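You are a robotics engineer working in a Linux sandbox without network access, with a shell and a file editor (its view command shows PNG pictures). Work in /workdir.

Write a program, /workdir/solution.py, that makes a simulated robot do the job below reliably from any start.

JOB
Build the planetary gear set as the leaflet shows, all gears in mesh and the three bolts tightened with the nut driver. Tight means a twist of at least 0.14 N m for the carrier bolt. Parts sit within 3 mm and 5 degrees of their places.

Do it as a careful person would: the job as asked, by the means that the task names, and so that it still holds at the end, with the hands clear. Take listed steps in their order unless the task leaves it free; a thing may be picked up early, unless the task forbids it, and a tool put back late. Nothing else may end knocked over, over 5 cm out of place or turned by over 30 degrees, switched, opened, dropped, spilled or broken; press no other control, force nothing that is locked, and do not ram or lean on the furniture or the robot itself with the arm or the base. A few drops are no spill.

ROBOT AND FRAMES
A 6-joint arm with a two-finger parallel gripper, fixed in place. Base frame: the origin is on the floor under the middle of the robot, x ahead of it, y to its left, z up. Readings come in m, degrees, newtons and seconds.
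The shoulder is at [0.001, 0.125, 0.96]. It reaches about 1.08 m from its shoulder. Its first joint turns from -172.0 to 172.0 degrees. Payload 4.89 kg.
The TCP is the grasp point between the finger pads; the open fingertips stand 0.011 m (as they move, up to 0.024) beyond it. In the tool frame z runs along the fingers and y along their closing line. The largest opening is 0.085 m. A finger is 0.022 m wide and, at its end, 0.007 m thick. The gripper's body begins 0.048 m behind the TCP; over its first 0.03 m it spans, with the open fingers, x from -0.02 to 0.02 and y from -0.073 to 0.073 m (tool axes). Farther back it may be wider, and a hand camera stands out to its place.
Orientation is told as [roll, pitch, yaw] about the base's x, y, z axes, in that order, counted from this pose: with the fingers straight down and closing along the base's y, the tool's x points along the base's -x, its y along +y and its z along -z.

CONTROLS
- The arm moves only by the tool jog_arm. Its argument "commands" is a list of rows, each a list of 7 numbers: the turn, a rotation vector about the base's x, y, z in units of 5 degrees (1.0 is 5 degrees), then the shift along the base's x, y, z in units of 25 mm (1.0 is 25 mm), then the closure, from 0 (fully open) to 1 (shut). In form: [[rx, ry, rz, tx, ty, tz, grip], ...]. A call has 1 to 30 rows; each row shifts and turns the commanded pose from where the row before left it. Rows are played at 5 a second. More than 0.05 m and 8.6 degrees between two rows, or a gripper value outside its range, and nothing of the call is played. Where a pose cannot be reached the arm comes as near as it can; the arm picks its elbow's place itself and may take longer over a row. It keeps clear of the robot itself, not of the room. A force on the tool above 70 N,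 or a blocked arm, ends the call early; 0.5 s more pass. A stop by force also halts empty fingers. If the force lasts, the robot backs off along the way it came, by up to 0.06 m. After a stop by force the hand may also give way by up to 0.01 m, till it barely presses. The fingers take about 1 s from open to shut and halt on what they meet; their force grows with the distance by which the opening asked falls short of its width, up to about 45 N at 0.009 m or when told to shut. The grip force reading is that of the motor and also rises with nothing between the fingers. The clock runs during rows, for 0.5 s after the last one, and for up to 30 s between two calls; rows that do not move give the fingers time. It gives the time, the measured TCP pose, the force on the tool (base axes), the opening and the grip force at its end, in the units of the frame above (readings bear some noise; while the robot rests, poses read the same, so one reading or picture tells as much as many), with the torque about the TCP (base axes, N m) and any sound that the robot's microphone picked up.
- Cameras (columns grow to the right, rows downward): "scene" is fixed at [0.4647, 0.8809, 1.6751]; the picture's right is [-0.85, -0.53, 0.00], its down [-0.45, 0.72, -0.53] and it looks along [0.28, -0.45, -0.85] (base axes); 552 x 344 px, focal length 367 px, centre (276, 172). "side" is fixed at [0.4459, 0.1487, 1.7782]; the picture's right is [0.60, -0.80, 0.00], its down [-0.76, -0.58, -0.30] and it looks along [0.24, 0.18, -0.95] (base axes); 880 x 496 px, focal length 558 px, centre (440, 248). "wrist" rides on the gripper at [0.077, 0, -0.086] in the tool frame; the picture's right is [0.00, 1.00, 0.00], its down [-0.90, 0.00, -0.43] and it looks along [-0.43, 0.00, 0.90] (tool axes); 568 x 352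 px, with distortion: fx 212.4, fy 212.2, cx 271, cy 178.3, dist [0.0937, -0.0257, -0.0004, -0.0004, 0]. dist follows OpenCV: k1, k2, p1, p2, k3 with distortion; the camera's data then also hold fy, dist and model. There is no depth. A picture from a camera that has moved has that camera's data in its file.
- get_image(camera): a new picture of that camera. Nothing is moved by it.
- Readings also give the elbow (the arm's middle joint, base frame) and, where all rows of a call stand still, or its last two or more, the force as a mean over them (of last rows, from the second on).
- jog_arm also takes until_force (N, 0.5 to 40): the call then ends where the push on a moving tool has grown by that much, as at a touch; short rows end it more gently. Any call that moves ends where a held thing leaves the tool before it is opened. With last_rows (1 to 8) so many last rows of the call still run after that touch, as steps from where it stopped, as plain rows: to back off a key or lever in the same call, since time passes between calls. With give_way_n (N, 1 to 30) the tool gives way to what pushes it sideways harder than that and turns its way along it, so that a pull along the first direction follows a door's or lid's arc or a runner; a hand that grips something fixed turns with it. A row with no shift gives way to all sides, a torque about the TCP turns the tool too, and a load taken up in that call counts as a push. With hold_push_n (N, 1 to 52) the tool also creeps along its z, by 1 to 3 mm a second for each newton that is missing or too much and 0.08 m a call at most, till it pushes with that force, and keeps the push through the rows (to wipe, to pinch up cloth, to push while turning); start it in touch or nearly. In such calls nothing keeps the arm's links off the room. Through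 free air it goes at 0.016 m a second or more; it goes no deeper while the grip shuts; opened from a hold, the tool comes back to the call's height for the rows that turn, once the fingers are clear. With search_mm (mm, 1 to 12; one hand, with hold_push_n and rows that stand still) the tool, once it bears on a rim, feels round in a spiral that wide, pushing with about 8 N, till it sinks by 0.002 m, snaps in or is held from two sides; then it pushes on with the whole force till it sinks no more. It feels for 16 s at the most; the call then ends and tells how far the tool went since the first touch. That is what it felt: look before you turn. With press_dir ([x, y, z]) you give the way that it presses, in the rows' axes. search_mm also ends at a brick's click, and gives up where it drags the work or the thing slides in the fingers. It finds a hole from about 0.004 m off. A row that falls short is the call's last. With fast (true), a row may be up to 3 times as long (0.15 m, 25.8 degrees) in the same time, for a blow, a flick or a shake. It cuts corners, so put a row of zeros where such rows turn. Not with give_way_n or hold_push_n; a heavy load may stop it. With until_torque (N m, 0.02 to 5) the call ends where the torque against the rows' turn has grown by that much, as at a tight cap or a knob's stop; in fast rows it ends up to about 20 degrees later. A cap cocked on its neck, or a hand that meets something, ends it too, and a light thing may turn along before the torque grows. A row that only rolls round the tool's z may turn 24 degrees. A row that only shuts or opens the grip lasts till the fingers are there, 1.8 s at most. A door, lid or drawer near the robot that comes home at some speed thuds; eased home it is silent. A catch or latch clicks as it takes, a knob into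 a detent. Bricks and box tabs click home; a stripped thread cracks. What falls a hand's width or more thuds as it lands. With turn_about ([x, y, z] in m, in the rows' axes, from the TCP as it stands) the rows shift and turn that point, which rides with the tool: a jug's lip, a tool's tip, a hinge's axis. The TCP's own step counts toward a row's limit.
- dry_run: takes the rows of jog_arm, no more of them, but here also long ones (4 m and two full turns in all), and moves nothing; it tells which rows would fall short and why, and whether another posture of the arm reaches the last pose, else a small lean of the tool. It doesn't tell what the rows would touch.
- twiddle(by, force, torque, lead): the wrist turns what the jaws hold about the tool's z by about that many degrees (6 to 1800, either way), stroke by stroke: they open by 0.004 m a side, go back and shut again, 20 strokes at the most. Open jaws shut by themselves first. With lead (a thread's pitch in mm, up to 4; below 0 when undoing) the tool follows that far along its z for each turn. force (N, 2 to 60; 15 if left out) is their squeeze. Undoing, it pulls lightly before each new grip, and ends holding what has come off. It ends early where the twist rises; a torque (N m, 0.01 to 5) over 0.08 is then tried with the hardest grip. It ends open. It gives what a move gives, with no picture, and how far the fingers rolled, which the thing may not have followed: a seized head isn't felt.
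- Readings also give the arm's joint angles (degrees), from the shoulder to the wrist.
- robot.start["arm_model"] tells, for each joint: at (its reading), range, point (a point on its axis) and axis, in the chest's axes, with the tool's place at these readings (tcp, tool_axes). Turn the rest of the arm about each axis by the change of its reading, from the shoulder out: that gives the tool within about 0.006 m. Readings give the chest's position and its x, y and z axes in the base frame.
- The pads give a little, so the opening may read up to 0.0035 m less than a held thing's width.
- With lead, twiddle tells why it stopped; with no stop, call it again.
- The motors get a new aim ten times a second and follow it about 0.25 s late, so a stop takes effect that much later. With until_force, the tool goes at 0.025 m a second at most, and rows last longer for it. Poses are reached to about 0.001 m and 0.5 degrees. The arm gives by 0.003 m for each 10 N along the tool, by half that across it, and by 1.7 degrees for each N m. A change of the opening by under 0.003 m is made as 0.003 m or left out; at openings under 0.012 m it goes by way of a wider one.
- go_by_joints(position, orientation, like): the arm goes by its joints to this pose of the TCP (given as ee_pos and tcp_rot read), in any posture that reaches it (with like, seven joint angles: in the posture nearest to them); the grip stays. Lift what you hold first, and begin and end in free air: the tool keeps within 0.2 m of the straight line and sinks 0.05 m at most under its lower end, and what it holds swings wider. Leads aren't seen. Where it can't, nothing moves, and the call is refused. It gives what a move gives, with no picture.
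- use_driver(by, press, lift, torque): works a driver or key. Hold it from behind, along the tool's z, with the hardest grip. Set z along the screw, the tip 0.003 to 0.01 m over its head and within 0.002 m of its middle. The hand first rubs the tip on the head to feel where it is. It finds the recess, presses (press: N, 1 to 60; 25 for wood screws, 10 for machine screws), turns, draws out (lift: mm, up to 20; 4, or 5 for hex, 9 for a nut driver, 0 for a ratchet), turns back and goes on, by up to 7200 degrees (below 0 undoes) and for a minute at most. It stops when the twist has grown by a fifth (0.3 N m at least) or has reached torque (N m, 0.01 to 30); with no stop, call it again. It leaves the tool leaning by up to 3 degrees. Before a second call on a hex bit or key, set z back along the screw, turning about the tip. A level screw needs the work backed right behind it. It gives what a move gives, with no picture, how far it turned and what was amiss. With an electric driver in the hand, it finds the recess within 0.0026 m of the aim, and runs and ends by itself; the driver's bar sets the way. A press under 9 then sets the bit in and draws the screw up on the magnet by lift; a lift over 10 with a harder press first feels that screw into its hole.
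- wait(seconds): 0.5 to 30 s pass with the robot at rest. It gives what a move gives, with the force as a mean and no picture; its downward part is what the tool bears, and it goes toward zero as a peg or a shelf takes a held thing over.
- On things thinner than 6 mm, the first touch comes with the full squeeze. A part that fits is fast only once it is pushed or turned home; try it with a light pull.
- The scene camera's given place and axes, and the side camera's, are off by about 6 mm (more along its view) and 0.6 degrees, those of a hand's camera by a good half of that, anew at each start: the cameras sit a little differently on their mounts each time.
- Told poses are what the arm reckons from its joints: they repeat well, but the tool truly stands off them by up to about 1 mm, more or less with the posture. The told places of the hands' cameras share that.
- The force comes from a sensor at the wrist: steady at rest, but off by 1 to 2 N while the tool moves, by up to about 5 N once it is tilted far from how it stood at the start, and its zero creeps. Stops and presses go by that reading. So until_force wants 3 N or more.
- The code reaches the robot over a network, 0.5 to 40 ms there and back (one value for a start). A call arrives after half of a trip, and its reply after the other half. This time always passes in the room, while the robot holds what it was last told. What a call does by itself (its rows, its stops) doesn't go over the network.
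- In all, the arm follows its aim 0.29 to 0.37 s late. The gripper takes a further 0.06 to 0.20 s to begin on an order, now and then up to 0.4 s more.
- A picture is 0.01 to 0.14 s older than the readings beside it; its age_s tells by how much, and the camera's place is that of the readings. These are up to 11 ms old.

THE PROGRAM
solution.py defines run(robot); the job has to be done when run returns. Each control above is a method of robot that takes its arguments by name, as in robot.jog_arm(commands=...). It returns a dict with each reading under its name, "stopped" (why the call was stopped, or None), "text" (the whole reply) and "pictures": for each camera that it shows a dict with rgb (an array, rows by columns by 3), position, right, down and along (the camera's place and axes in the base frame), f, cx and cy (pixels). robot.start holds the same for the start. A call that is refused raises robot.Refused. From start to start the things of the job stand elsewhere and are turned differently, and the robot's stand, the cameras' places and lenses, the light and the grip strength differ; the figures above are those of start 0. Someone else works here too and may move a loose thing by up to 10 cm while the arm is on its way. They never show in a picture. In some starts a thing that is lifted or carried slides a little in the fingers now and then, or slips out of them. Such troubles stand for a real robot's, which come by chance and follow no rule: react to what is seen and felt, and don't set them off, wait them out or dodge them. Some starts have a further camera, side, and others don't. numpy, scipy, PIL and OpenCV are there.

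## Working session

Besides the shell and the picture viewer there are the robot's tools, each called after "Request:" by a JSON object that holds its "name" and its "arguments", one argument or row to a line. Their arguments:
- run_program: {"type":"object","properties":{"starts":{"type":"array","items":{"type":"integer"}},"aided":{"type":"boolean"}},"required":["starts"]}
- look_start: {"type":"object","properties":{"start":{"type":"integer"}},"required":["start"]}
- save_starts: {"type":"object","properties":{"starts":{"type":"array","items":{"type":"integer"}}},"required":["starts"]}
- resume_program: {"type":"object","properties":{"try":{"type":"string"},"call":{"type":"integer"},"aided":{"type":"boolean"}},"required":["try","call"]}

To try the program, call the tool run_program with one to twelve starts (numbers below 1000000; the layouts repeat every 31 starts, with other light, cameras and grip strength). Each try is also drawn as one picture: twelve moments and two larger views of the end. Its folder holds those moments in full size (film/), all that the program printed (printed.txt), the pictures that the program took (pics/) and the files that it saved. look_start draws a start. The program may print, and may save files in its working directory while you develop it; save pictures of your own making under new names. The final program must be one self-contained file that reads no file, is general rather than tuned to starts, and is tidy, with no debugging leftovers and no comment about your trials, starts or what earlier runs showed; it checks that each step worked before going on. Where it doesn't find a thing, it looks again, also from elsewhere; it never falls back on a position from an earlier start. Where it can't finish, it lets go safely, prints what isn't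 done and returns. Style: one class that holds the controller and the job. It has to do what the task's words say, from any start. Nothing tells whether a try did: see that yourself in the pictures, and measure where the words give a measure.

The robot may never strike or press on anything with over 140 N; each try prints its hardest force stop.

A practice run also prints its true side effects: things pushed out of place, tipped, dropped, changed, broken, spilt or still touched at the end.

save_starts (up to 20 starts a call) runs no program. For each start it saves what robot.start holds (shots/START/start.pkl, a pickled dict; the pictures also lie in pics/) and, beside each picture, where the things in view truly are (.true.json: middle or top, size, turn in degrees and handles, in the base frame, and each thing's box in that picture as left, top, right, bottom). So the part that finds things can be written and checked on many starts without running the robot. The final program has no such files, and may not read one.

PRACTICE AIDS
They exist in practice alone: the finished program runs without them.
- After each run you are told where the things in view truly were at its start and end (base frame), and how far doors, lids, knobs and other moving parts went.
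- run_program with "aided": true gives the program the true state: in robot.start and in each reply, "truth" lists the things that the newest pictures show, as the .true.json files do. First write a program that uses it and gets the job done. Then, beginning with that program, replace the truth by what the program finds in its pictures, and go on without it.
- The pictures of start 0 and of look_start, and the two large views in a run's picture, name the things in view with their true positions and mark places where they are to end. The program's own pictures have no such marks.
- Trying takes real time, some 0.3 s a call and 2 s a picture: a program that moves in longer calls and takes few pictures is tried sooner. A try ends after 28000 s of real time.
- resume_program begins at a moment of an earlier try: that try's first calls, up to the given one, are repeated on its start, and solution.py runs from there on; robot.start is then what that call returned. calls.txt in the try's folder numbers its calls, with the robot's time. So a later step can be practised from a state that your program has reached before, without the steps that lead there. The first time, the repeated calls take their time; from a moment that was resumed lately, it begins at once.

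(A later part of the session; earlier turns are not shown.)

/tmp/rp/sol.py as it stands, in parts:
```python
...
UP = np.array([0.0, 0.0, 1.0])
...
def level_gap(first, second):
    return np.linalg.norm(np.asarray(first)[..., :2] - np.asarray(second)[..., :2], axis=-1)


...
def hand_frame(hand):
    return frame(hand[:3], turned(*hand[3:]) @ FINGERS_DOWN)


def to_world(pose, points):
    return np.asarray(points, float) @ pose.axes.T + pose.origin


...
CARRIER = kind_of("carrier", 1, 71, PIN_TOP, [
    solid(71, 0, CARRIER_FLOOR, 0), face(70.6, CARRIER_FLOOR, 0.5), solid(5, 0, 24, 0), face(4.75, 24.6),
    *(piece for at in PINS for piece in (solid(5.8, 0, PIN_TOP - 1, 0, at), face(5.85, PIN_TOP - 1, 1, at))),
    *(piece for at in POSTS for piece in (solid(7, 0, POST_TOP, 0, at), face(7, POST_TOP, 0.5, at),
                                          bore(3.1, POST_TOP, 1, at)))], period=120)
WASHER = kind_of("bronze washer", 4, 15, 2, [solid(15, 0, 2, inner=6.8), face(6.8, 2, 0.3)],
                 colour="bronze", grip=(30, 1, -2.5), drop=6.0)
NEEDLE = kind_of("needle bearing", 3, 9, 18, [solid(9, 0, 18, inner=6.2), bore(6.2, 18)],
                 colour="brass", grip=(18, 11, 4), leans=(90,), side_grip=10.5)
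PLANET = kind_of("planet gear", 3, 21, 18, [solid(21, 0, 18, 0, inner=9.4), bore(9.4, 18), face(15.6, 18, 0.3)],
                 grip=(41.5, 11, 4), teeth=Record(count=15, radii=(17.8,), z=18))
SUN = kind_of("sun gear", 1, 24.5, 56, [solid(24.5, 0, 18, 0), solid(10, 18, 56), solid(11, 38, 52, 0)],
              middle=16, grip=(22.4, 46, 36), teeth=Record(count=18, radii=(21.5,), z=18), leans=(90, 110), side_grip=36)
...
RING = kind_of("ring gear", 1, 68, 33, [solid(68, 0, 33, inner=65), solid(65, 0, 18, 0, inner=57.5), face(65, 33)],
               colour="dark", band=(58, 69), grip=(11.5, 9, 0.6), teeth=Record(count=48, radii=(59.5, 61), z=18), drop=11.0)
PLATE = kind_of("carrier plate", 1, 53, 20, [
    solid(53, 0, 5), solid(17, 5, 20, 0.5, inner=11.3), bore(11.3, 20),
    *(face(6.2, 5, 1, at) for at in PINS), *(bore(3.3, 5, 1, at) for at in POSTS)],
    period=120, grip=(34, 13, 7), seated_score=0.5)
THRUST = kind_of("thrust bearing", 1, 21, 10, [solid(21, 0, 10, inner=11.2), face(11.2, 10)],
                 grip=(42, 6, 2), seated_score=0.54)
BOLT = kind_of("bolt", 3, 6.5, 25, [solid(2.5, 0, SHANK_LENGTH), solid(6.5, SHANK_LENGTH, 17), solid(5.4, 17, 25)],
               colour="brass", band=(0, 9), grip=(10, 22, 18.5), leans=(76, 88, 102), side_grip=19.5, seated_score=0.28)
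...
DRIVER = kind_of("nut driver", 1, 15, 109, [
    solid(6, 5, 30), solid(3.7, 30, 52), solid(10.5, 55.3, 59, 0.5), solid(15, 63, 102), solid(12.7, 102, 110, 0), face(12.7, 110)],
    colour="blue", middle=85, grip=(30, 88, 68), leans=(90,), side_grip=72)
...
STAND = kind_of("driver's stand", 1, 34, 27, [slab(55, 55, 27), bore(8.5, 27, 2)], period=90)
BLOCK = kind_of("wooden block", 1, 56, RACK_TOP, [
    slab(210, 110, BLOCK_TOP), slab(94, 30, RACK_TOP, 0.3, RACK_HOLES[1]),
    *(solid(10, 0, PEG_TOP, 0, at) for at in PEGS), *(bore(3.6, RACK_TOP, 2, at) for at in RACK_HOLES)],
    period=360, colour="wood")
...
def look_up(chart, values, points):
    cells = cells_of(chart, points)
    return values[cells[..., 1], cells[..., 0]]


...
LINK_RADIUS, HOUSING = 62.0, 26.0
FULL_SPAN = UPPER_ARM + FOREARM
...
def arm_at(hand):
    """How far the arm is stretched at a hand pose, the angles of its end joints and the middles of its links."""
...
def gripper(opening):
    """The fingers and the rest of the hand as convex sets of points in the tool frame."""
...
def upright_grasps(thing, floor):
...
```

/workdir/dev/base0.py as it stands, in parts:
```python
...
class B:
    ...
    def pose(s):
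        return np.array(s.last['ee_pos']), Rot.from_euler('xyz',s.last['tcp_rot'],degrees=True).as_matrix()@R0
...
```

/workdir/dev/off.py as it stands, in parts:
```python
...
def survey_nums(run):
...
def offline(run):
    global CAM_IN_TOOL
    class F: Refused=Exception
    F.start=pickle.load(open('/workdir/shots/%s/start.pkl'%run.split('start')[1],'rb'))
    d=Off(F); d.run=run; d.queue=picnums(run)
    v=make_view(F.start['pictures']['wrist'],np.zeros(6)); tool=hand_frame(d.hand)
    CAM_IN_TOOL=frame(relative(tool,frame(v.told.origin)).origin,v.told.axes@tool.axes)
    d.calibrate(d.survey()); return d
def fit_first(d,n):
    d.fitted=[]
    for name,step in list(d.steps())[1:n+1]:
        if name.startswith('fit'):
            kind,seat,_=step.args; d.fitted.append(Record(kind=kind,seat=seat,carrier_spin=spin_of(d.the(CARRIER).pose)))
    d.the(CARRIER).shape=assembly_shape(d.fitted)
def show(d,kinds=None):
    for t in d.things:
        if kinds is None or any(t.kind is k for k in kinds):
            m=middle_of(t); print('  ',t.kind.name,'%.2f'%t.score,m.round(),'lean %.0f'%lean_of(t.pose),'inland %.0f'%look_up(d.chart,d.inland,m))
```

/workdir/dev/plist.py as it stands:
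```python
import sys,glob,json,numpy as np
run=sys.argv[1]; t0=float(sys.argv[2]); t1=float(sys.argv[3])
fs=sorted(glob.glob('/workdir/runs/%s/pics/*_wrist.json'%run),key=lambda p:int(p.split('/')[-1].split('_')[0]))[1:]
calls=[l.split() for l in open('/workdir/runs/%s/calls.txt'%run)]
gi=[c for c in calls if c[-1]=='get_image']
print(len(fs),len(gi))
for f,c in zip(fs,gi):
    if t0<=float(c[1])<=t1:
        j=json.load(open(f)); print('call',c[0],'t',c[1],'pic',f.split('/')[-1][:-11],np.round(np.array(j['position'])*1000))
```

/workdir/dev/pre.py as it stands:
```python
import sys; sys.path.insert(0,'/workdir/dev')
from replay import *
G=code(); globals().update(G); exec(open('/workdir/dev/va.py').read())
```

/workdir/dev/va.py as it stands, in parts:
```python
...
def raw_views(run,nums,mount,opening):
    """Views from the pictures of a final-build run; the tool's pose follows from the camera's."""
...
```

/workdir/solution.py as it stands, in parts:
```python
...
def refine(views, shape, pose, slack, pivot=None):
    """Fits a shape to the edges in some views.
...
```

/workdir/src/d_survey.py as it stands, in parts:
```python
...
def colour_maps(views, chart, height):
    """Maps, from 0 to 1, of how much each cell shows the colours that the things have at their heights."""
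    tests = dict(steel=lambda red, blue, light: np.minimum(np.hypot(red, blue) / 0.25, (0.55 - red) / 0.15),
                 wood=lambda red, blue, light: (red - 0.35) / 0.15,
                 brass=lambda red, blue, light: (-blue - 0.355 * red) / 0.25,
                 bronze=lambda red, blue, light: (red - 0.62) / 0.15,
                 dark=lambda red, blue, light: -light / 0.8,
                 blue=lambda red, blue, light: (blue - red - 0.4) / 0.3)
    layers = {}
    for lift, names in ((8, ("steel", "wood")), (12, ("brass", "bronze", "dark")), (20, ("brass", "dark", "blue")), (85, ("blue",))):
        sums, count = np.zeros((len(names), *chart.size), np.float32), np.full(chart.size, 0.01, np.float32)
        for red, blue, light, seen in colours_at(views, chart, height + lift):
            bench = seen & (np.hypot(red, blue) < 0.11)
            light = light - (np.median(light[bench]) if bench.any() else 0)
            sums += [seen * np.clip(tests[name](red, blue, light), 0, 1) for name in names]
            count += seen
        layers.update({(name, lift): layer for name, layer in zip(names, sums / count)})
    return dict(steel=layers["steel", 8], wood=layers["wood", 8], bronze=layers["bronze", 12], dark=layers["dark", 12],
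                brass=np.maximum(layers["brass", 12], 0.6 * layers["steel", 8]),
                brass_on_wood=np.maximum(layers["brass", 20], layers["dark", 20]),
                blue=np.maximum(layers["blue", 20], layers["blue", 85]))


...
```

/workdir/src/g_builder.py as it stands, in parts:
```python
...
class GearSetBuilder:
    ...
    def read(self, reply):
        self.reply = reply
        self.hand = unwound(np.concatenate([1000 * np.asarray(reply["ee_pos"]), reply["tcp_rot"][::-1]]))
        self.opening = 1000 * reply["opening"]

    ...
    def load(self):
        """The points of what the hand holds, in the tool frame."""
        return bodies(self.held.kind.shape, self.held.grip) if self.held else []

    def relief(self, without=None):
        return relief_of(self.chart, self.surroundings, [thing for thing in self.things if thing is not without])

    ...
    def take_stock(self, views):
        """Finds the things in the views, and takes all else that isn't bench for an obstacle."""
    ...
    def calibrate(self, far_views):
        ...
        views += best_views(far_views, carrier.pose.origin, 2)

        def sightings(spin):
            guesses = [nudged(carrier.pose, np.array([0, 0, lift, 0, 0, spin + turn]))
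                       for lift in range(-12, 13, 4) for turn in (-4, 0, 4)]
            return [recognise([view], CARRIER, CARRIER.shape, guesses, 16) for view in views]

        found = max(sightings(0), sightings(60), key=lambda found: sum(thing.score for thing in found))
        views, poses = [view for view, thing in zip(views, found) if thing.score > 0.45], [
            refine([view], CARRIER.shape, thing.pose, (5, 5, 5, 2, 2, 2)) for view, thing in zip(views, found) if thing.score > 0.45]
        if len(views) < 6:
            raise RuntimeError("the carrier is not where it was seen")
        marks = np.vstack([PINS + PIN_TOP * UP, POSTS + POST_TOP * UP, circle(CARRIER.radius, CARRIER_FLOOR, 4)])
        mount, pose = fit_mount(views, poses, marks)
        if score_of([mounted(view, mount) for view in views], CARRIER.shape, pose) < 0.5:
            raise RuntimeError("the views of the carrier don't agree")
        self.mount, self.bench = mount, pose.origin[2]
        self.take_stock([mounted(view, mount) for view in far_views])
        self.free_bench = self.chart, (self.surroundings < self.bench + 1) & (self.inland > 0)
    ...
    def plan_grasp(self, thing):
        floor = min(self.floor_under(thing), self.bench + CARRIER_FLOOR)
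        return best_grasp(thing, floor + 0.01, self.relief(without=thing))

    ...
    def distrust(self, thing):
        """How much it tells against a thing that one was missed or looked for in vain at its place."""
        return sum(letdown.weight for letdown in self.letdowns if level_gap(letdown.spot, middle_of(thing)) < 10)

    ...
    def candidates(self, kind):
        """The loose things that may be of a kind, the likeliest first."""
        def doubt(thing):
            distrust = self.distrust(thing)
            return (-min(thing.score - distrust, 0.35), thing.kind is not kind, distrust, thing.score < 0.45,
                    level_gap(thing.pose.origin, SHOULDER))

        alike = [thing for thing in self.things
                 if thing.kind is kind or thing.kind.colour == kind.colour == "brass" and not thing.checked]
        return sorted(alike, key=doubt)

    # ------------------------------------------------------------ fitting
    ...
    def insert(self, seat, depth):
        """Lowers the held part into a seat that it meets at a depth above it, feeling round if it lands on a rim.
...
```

View /tmp/o.png

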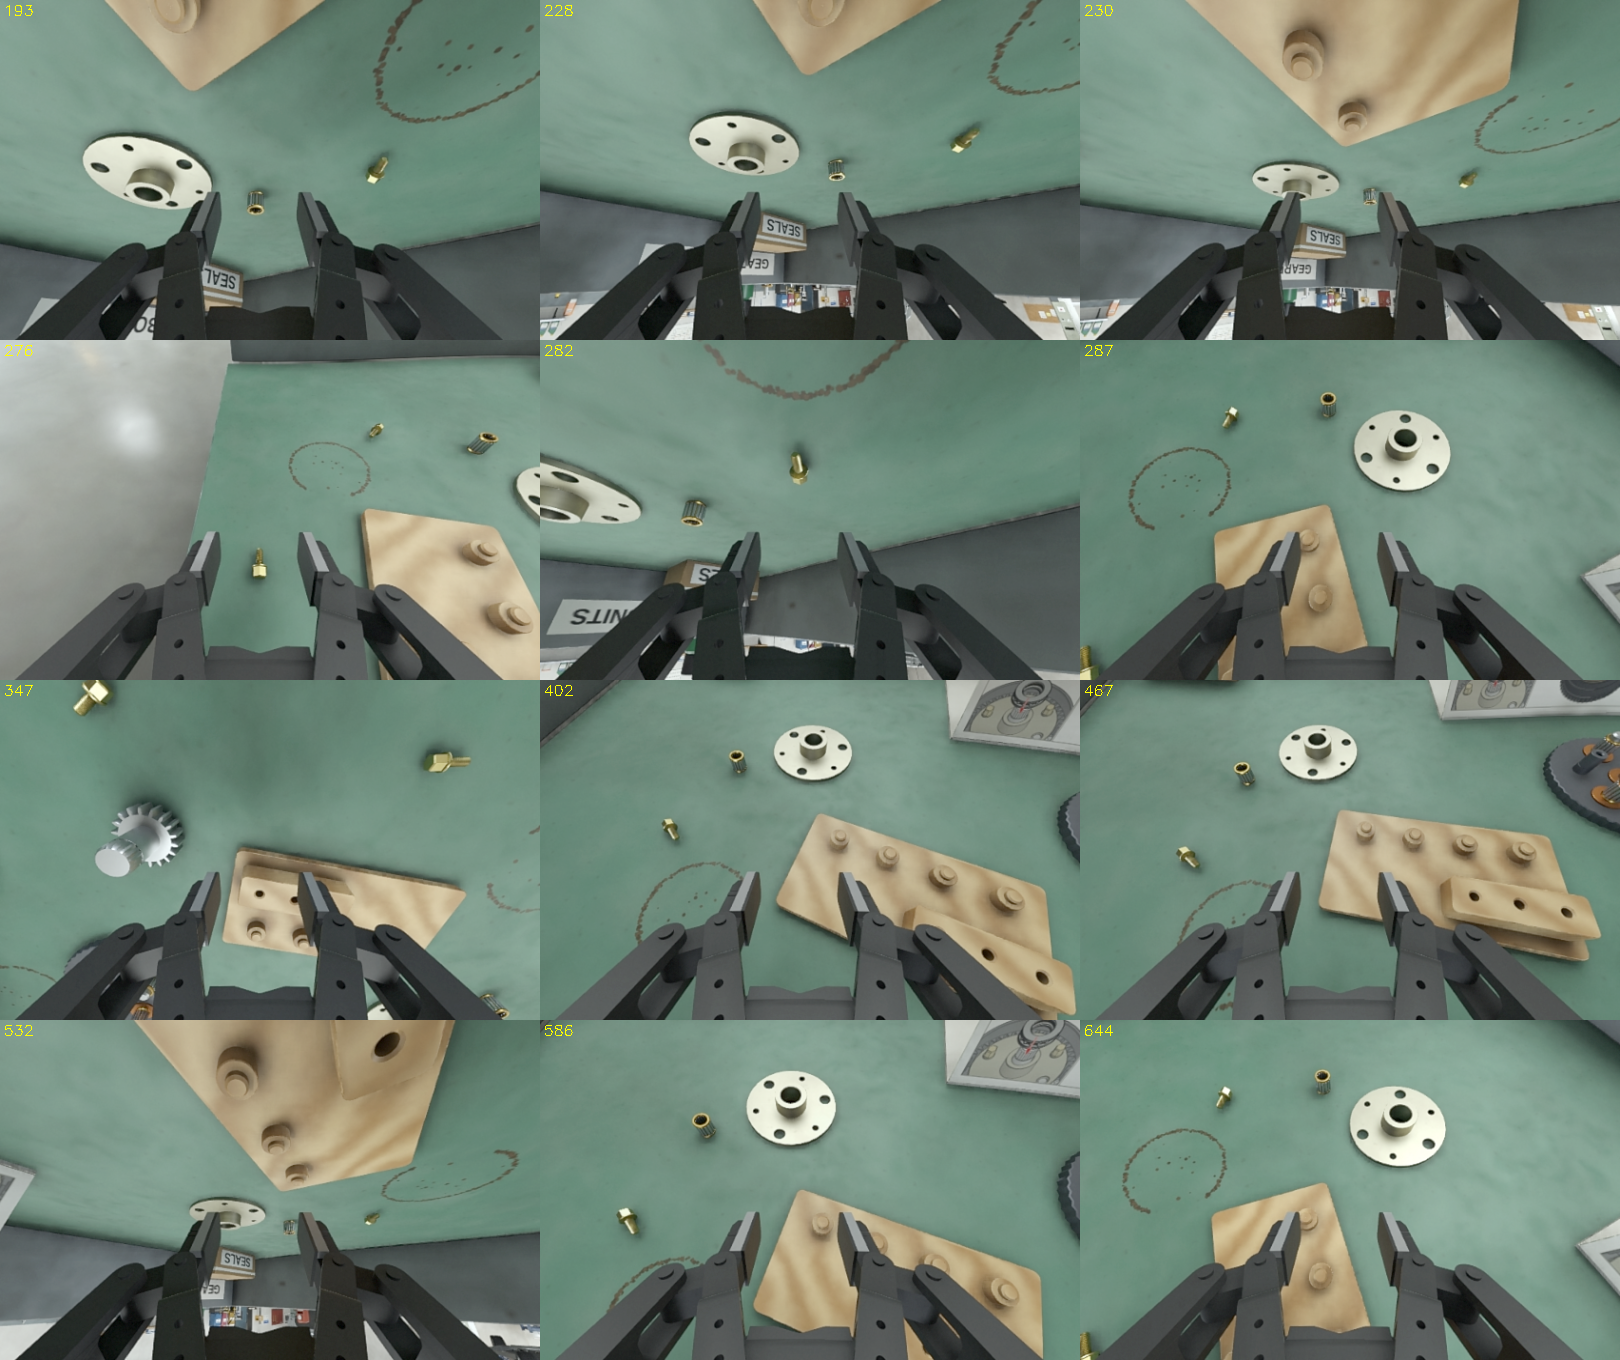

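```bash
cd /workdir && cat > /tmp/a.py <<'E'
exec(open('/workdir/dev/off.py').read())
run='080_start589'; d=offline(run)
S=survey_nums(run)
fit_first(d,6); d.take_stock(raw_views(run,S[1],d.mount,85)); show(d,(BOLT,NEEDLE,PLATE,BLOCK))
KN={k.name:k for k in (CARRIER,WASHER,NEEDLE,PLANET,SUN,RING,PLATE,THRUST,BOLT,DRIVER,STAND,BLOCK)}
pickle.dump(({k:v for k,v in vars(d).items() if k in ('mount','bench','bench_seen','chart','surroundings','inland')},[(t.kind.name,t.pose,t.score) for t in d.things]),open('/tmp/d589.pkl','wb'))
t=[t for t in d.things if t.kind is NEEDLE and level_gap(t.pose.origin,np.array([824,775,0]))<15][0]
rel=d.relief(without=t); print(d.plan_grasp(t))
for g in upright_grasps(t,d.bench+0.01):
    a=arm_at(g.hand)
    if a.span<FULL_SPAN+6 and abs(a.twist)<166:
        tool=hand_frame(g.hand); P=gripper(24)
        f=lambda pts,l: round(float((look_up(rel.chart,rel.layers[l],pts)-pts[:,2]).max()),1)
        print(g.hand.round(),'short',round(float(level_gap(g.point,t.pose.origin))),'span left %.1f'%(FULL_SPAN-a.span),'twist %.0f'%a.twist,'lift fingers',f(to_world(tool,np.vstack(P.fingers)),0),'body',f(to_world(tool,np.vstack([*P.linkage,P.body]))-4*UP,2),'links',f(a.links-LINK_RADIUS*UP,-1),'lowest link',(a.links[a.links[:,2].argmin()]-d.bench*UP).round())
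E
time python3 /tmp/a.py
```

```text
   wooden block 0.82 [698. 566. 753.] lean 0 inland 210
   carrier plate 0.86 [874. 687. 749.] lean 0 inland 91
   needle bearing 0.70 [824. 774. 750.] lean 0 inland 69
   bolt 0.60 [558. 622. 748.] lean 79 inland 70
   bolt 0.56 [526. 386. 749.] lean 96 inland 38
   bolt 0.48 [717. 812. 744.] lean 80 inland 115
   bolt 0.45 [835. 790. 745.] lean 74 inland 50
   needle bearing 0.35 [749. 591. 755.] lean 95 inland 248
   bolt 0.33 [757. 609. 751.] lean 81 inland 230
   needle bearing 0.24 [657. 484. 755.] lean 100 inland 170
None
[ 812.  755.  767. -121.   44.    0.] short 14 span left -5.5 twist 161 lift fingers -3.0 body -19.9 links -28.4 lowest link [648. 557. 119.]
[ 814.  757.  766. -121.   48.    0.] short 11 span left -3.5 twist 162 lift fingers -3.0 body -17.7 links -9.2 lowest link [648. 553. 100.]
[ 812.  754.  766. -121.   48.    0.] short 14 span left -0.6 twist 162 lift fingers -3.0 body -17.7 links -9.3 lowest link [646. 550. 100.]
[ 815.  759.  765. -121.   52.    0.] short 8 span left -3.4 twist 163 lift fingers -3.0 body -15.3 links 10.5 lowest link [649. 550.  80.]
[ 814.  757.  765. -121.   52.    0.] short 11 span left -0.5 twist 163 lift fingers -3.0 body -15.3 links 10.5 lowest link [647. 547.  80.]
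[ 812.  754.  765. -121.   52.    0.] short 14 span left 2.4 twist 163 lift fingers -3.0 body -15.3 links 10.4 lowest link [646. 545.  80.]
real	1m14.489s
user	1m13.797s
sys	0m1.136s
```

```bash
cd /workdir && python3 - <<'E'
import sys; sys.path.insert(0,'dev'); from ed import *
B='src/g_builder.py'; S='src/d_survey.py'
sub(B,'''        """The loose things that may be of a kind, the likeliest first."""
''','''        """The loose things that may be of a kind, the likeliest first; doubtful ones count only if the sure ones are too few."""
''')
sub(B,'''        return sorted(alike, key=doubt)
''','''        sure = [thing for thing in alike if thing.kind is kind and thing.score - self.distrust(thing) > 0.65]
        enough = len(sure) + sum(part.kind is kind for part in self.fitted) >= kind.count
        return sorted(sure if enough else alike, key=doubt)
''')
sub(B,'''        views, poses = [view for view, thing in zip(views, found) if thing.score > 0.45], [
            refine([view], CARRIER.shape, thing.pose, (5, 5, 5, 2, 2, 2)) for view, thing in zip(views, found) if thing.score > 0.45]
''','''        clear = [(view, thing.pose) for view, thing in zip(views, found) if thing.score > 0.45]
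        views = [view for view, _ in clear]
        poses = [refine([view], CARRIER.shape, pose, (5, 5, 5, 2, 2, 2)) for view, pose in clear]
''')
sub(S,'''    layers = {}
    for lift, names in ((8, ("steel", "wood")), (12, ("brass", "bronze", "dark")), (20, ("brass", "dark", "blue")), (85, ("blue",))):
''','''    levels = {8: ("steel", "wood"), 12: ("brass", "bronze", "dark"), 20: ("brass", "dark", "blue"), 85: ("blue",)}
    layers = {}
    for lift, names in levels.items():
''')
E
./mk.sh final && cp solution.py dev/final_082.py; diff dev/final_080.py solution.py; awk 'length>132' solution.py
python3 dev/plist.py 080_start587 330 365 | tr '\n' ';';python3 dev/plist.py 080_start587 410 470 | tr '\n' ';'; echo; python3 dev/plist.py 080_start588 355 390 | tr '\n' ';'; python3 dev/plist.py 080_start588 440 490 | tr '\n' ';'; echo; sed -n '169,180p' runs/080_start587/calls.txt | cut -d' ' -f1,2,4 | cut -c1-14| tr '\n' ';'; echo; sed -n '190,201p' runs/080_start588/calls.txt | cut -d' ' -f1,2,4 | cut -c1-14| tr '\n' ';'
cat > dev/ends.py <<'E'
import cv2,numpy as np,glob,sys,json
ims=[]
for r in sorted(glob.glob('/workdir/runs/%s_start*'%sys.argv[1])):
    f=sorted(glob.glob(r+'/pics/*_wrist.png'),key=lambda p:int(p.split('/')[-1].split('_')[0]))[-1]
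    j=json.load(open(f[:-3]+'json')); a=cv2.imread(f)
    fl=j.get('f',j.get('fx')); cx,cy=j['cx'],j['cy']; half=0.5*fl
    M=np.array([[half/180,0,cx-half],[0,half/180,cy-0.08*fl-half]])
    b=cv2.warpAffine(a,M,(360,360),flags=cv2.INTER_CUBIC|cv2.WARP_INVERSE_MAP); b=(255*(b/255.)**0.7).astype(np.uint8)
    cv2.putText(b,r.split('start')[1],(3,15),0,.5,(0,255,255),1); ims.append(b)
while len(ims)%4: ims.append(ims[0]*0)
cv2.imwrite('/tmp/o.png',np.vstack([np.hstack(ims[i:i+4]) for i in range(0,len(ims),4)]))
E
python3 dev/ends.py 080
cat > /tmp/a.py <<'E'
exec(open('/workdir/dev/off.py').read())
d=offline('080_start589'); print(d.mount,d.bench)
for k in (WASHER,NEEDLE,PLANET,SUN,RING,PLATE,BOLT,DRIVER,THRUST): print(k.name,[(t.kind.name[:6],round(float(t.score),2)) for t in d.candidates(k)])
E
python3 /tmp/a.py
```

```text
539a540
>     levels = {8: ("steel", "wood"), 12: ("brass", "bronze", "dark"), 20: ("brass", "dark", "blue"), 85: ("blue",)}
541c542
<     for lift, names in ((8, ("steel", "wood")), (12, ("brass", "bronze", "dark")), (20, ("brass", "dark", "blue")), (85, ("blue",))):
---
>     for lift, names in levels.items():
1331,1332c1332,1334
<         views, poses = [view for view, thing in zip(views, found) if thing.score > 0.45], [
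<             refine([view], CARRIER.shape, thing.pose, (5, 5, 5, 2, 2, 2)) for view, thing in zip(views, found) if thing.score > 0.45]
---
>         clear = [(view, thing.pose) for view, thing in zip(views, found) if thing.score > 0.45]
>         views = [view for view, _ in clear]
>         poses = [refine([view], CARRIER.shape, pose, (5, 5, 5, 2, 2, 2)) for view, pose in clear]
1548c1550
<         """The loose things that may be of a kind, the likeliest first."""
---
>         """The loose things that may be of a kind, the likeliest first; doubtful ones count only if the sure ones are too few."""
1556c1558,1560
<         return sorted(alike, key=doubt)
---
>         sure = [thing for thing in alike if thing.kind is kind and thing.score - self.distrust(thing) > 0.65]
>         enough = len(sure) + sum(part.kind is kind for part in self.fitted) >= kind.count
>         return sorted(sure if enough else alike, key=doubt)
174 174;call 165 t 335.4 pic 193 [508. 255. 909.];call 168 t 340.9 pic 196 [806. 281. 910.];call 170 t 342.9 pic 198 [817. 232. 900.];call 180 t 363.8 pic 209 [ 466. -165. 1068.];174 174;call 213 t 444.4 pic 245 [834. 270. 912.];call 215 t 446.4 pic 247 [778. 245. 900.];call 222 t 460.2 pic 254 [602. 184. 911.];call 224 t 462.5 pic 256 [542. 183. 901.];call 229 t 470.0 pic 262 [542. 183. 909.];
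184 184;call 186 t 362.2 pic 216 [634. 291. 908.];call 189 t 366.7 pic 219 [541. 355. 905.];call 191 t 368.9 pic 221 [493. 319. 895.];call 201 t 388.7 pic 232 [ 468. -166. 1067.];184 184;call 228 t 457.2 pic 262 [528. 476. 905.];call 230 t 459.5 pic 264 [479. 440. 895.];call 237 t 474.4 pic 271 [741. 379. 908.];call 239 t 476.7 pic 273 [739. 440. 898.];call 244 t 484.0 pic 279 [739. 439. 906.];
169 342.9 jog_;170 342.9 get_;171 345.2 jog_;172 346.3 jog_;173 350.2 jog_;174 351.7 jog_;175 352.9 jog_;176 354.4 jog_;177 356.5 jog_;178 358.2 jog_;179 363.8 jog_;180 363.8 get_;
190 368.9 jog_;191 368.9 get_;192 370.0 jog_;193 371.1 jog_;194 374.8 jog_;195 376.4 jog_;196 378.1 jog_;197 379.6 jog_;198 381.7 jog_;199 383.1 jog_;200 388.7 jog_;201 388.7 get_;[ 0.07  3.31 -2.28  0.01  0.14  0.07] 739.1873282158451
bronze washer [('bronze', 0.89), ('bronze', 0.89), ('bronze', 0.87), ('bronze', 0.84)]
needle bearing [('needle', 0.89), ('needle', 0.77), ('needle', 0.73)]
planet gear [('planet', 0.81), ('planet', 0.8), ('planet', 0.86)]
sun gear [('sun ge', 0.61)]
ring gear [('ring g', 0.8)]
carrier plate [('carrie', 0.83)]
bolt [('bolt', 0.52), ('bolt', 0.58), ('bolt', 0.43), ('needle', 0.89), ('needle', 0.77), ('needle', 0.73), ('needle', 0.26), ('bolt', 0.24)]
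nut driver [('nut dr', 0.82)]
thrust bearing [('thrust', 0.93)]
```

View /tmp/o.png

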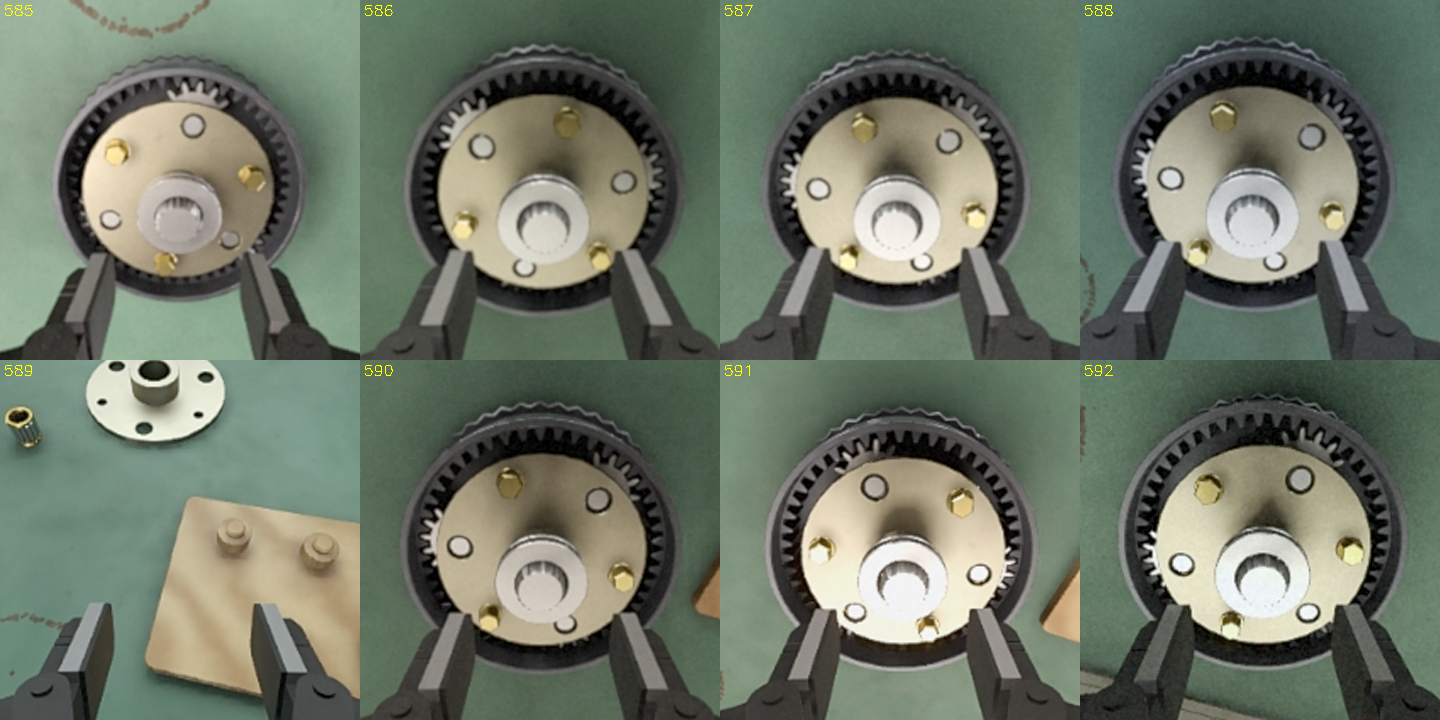

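```bash
cd /workdir && ls && wc solution.py && cmp solution.py dev/final_082.py && python3 -c "import ast;ast.parse(open('solution.py').read())" && ls runs 2>/dev/null | tail -5
```

```text
dev
lib0.py
mk.sh
pics
runs
shots
show_truth.py
solution.py
src
start0
summ.py
 1880 12026 98974 solution.py
080_start588
080_start589
080_start590
080_start591
080_start592
```

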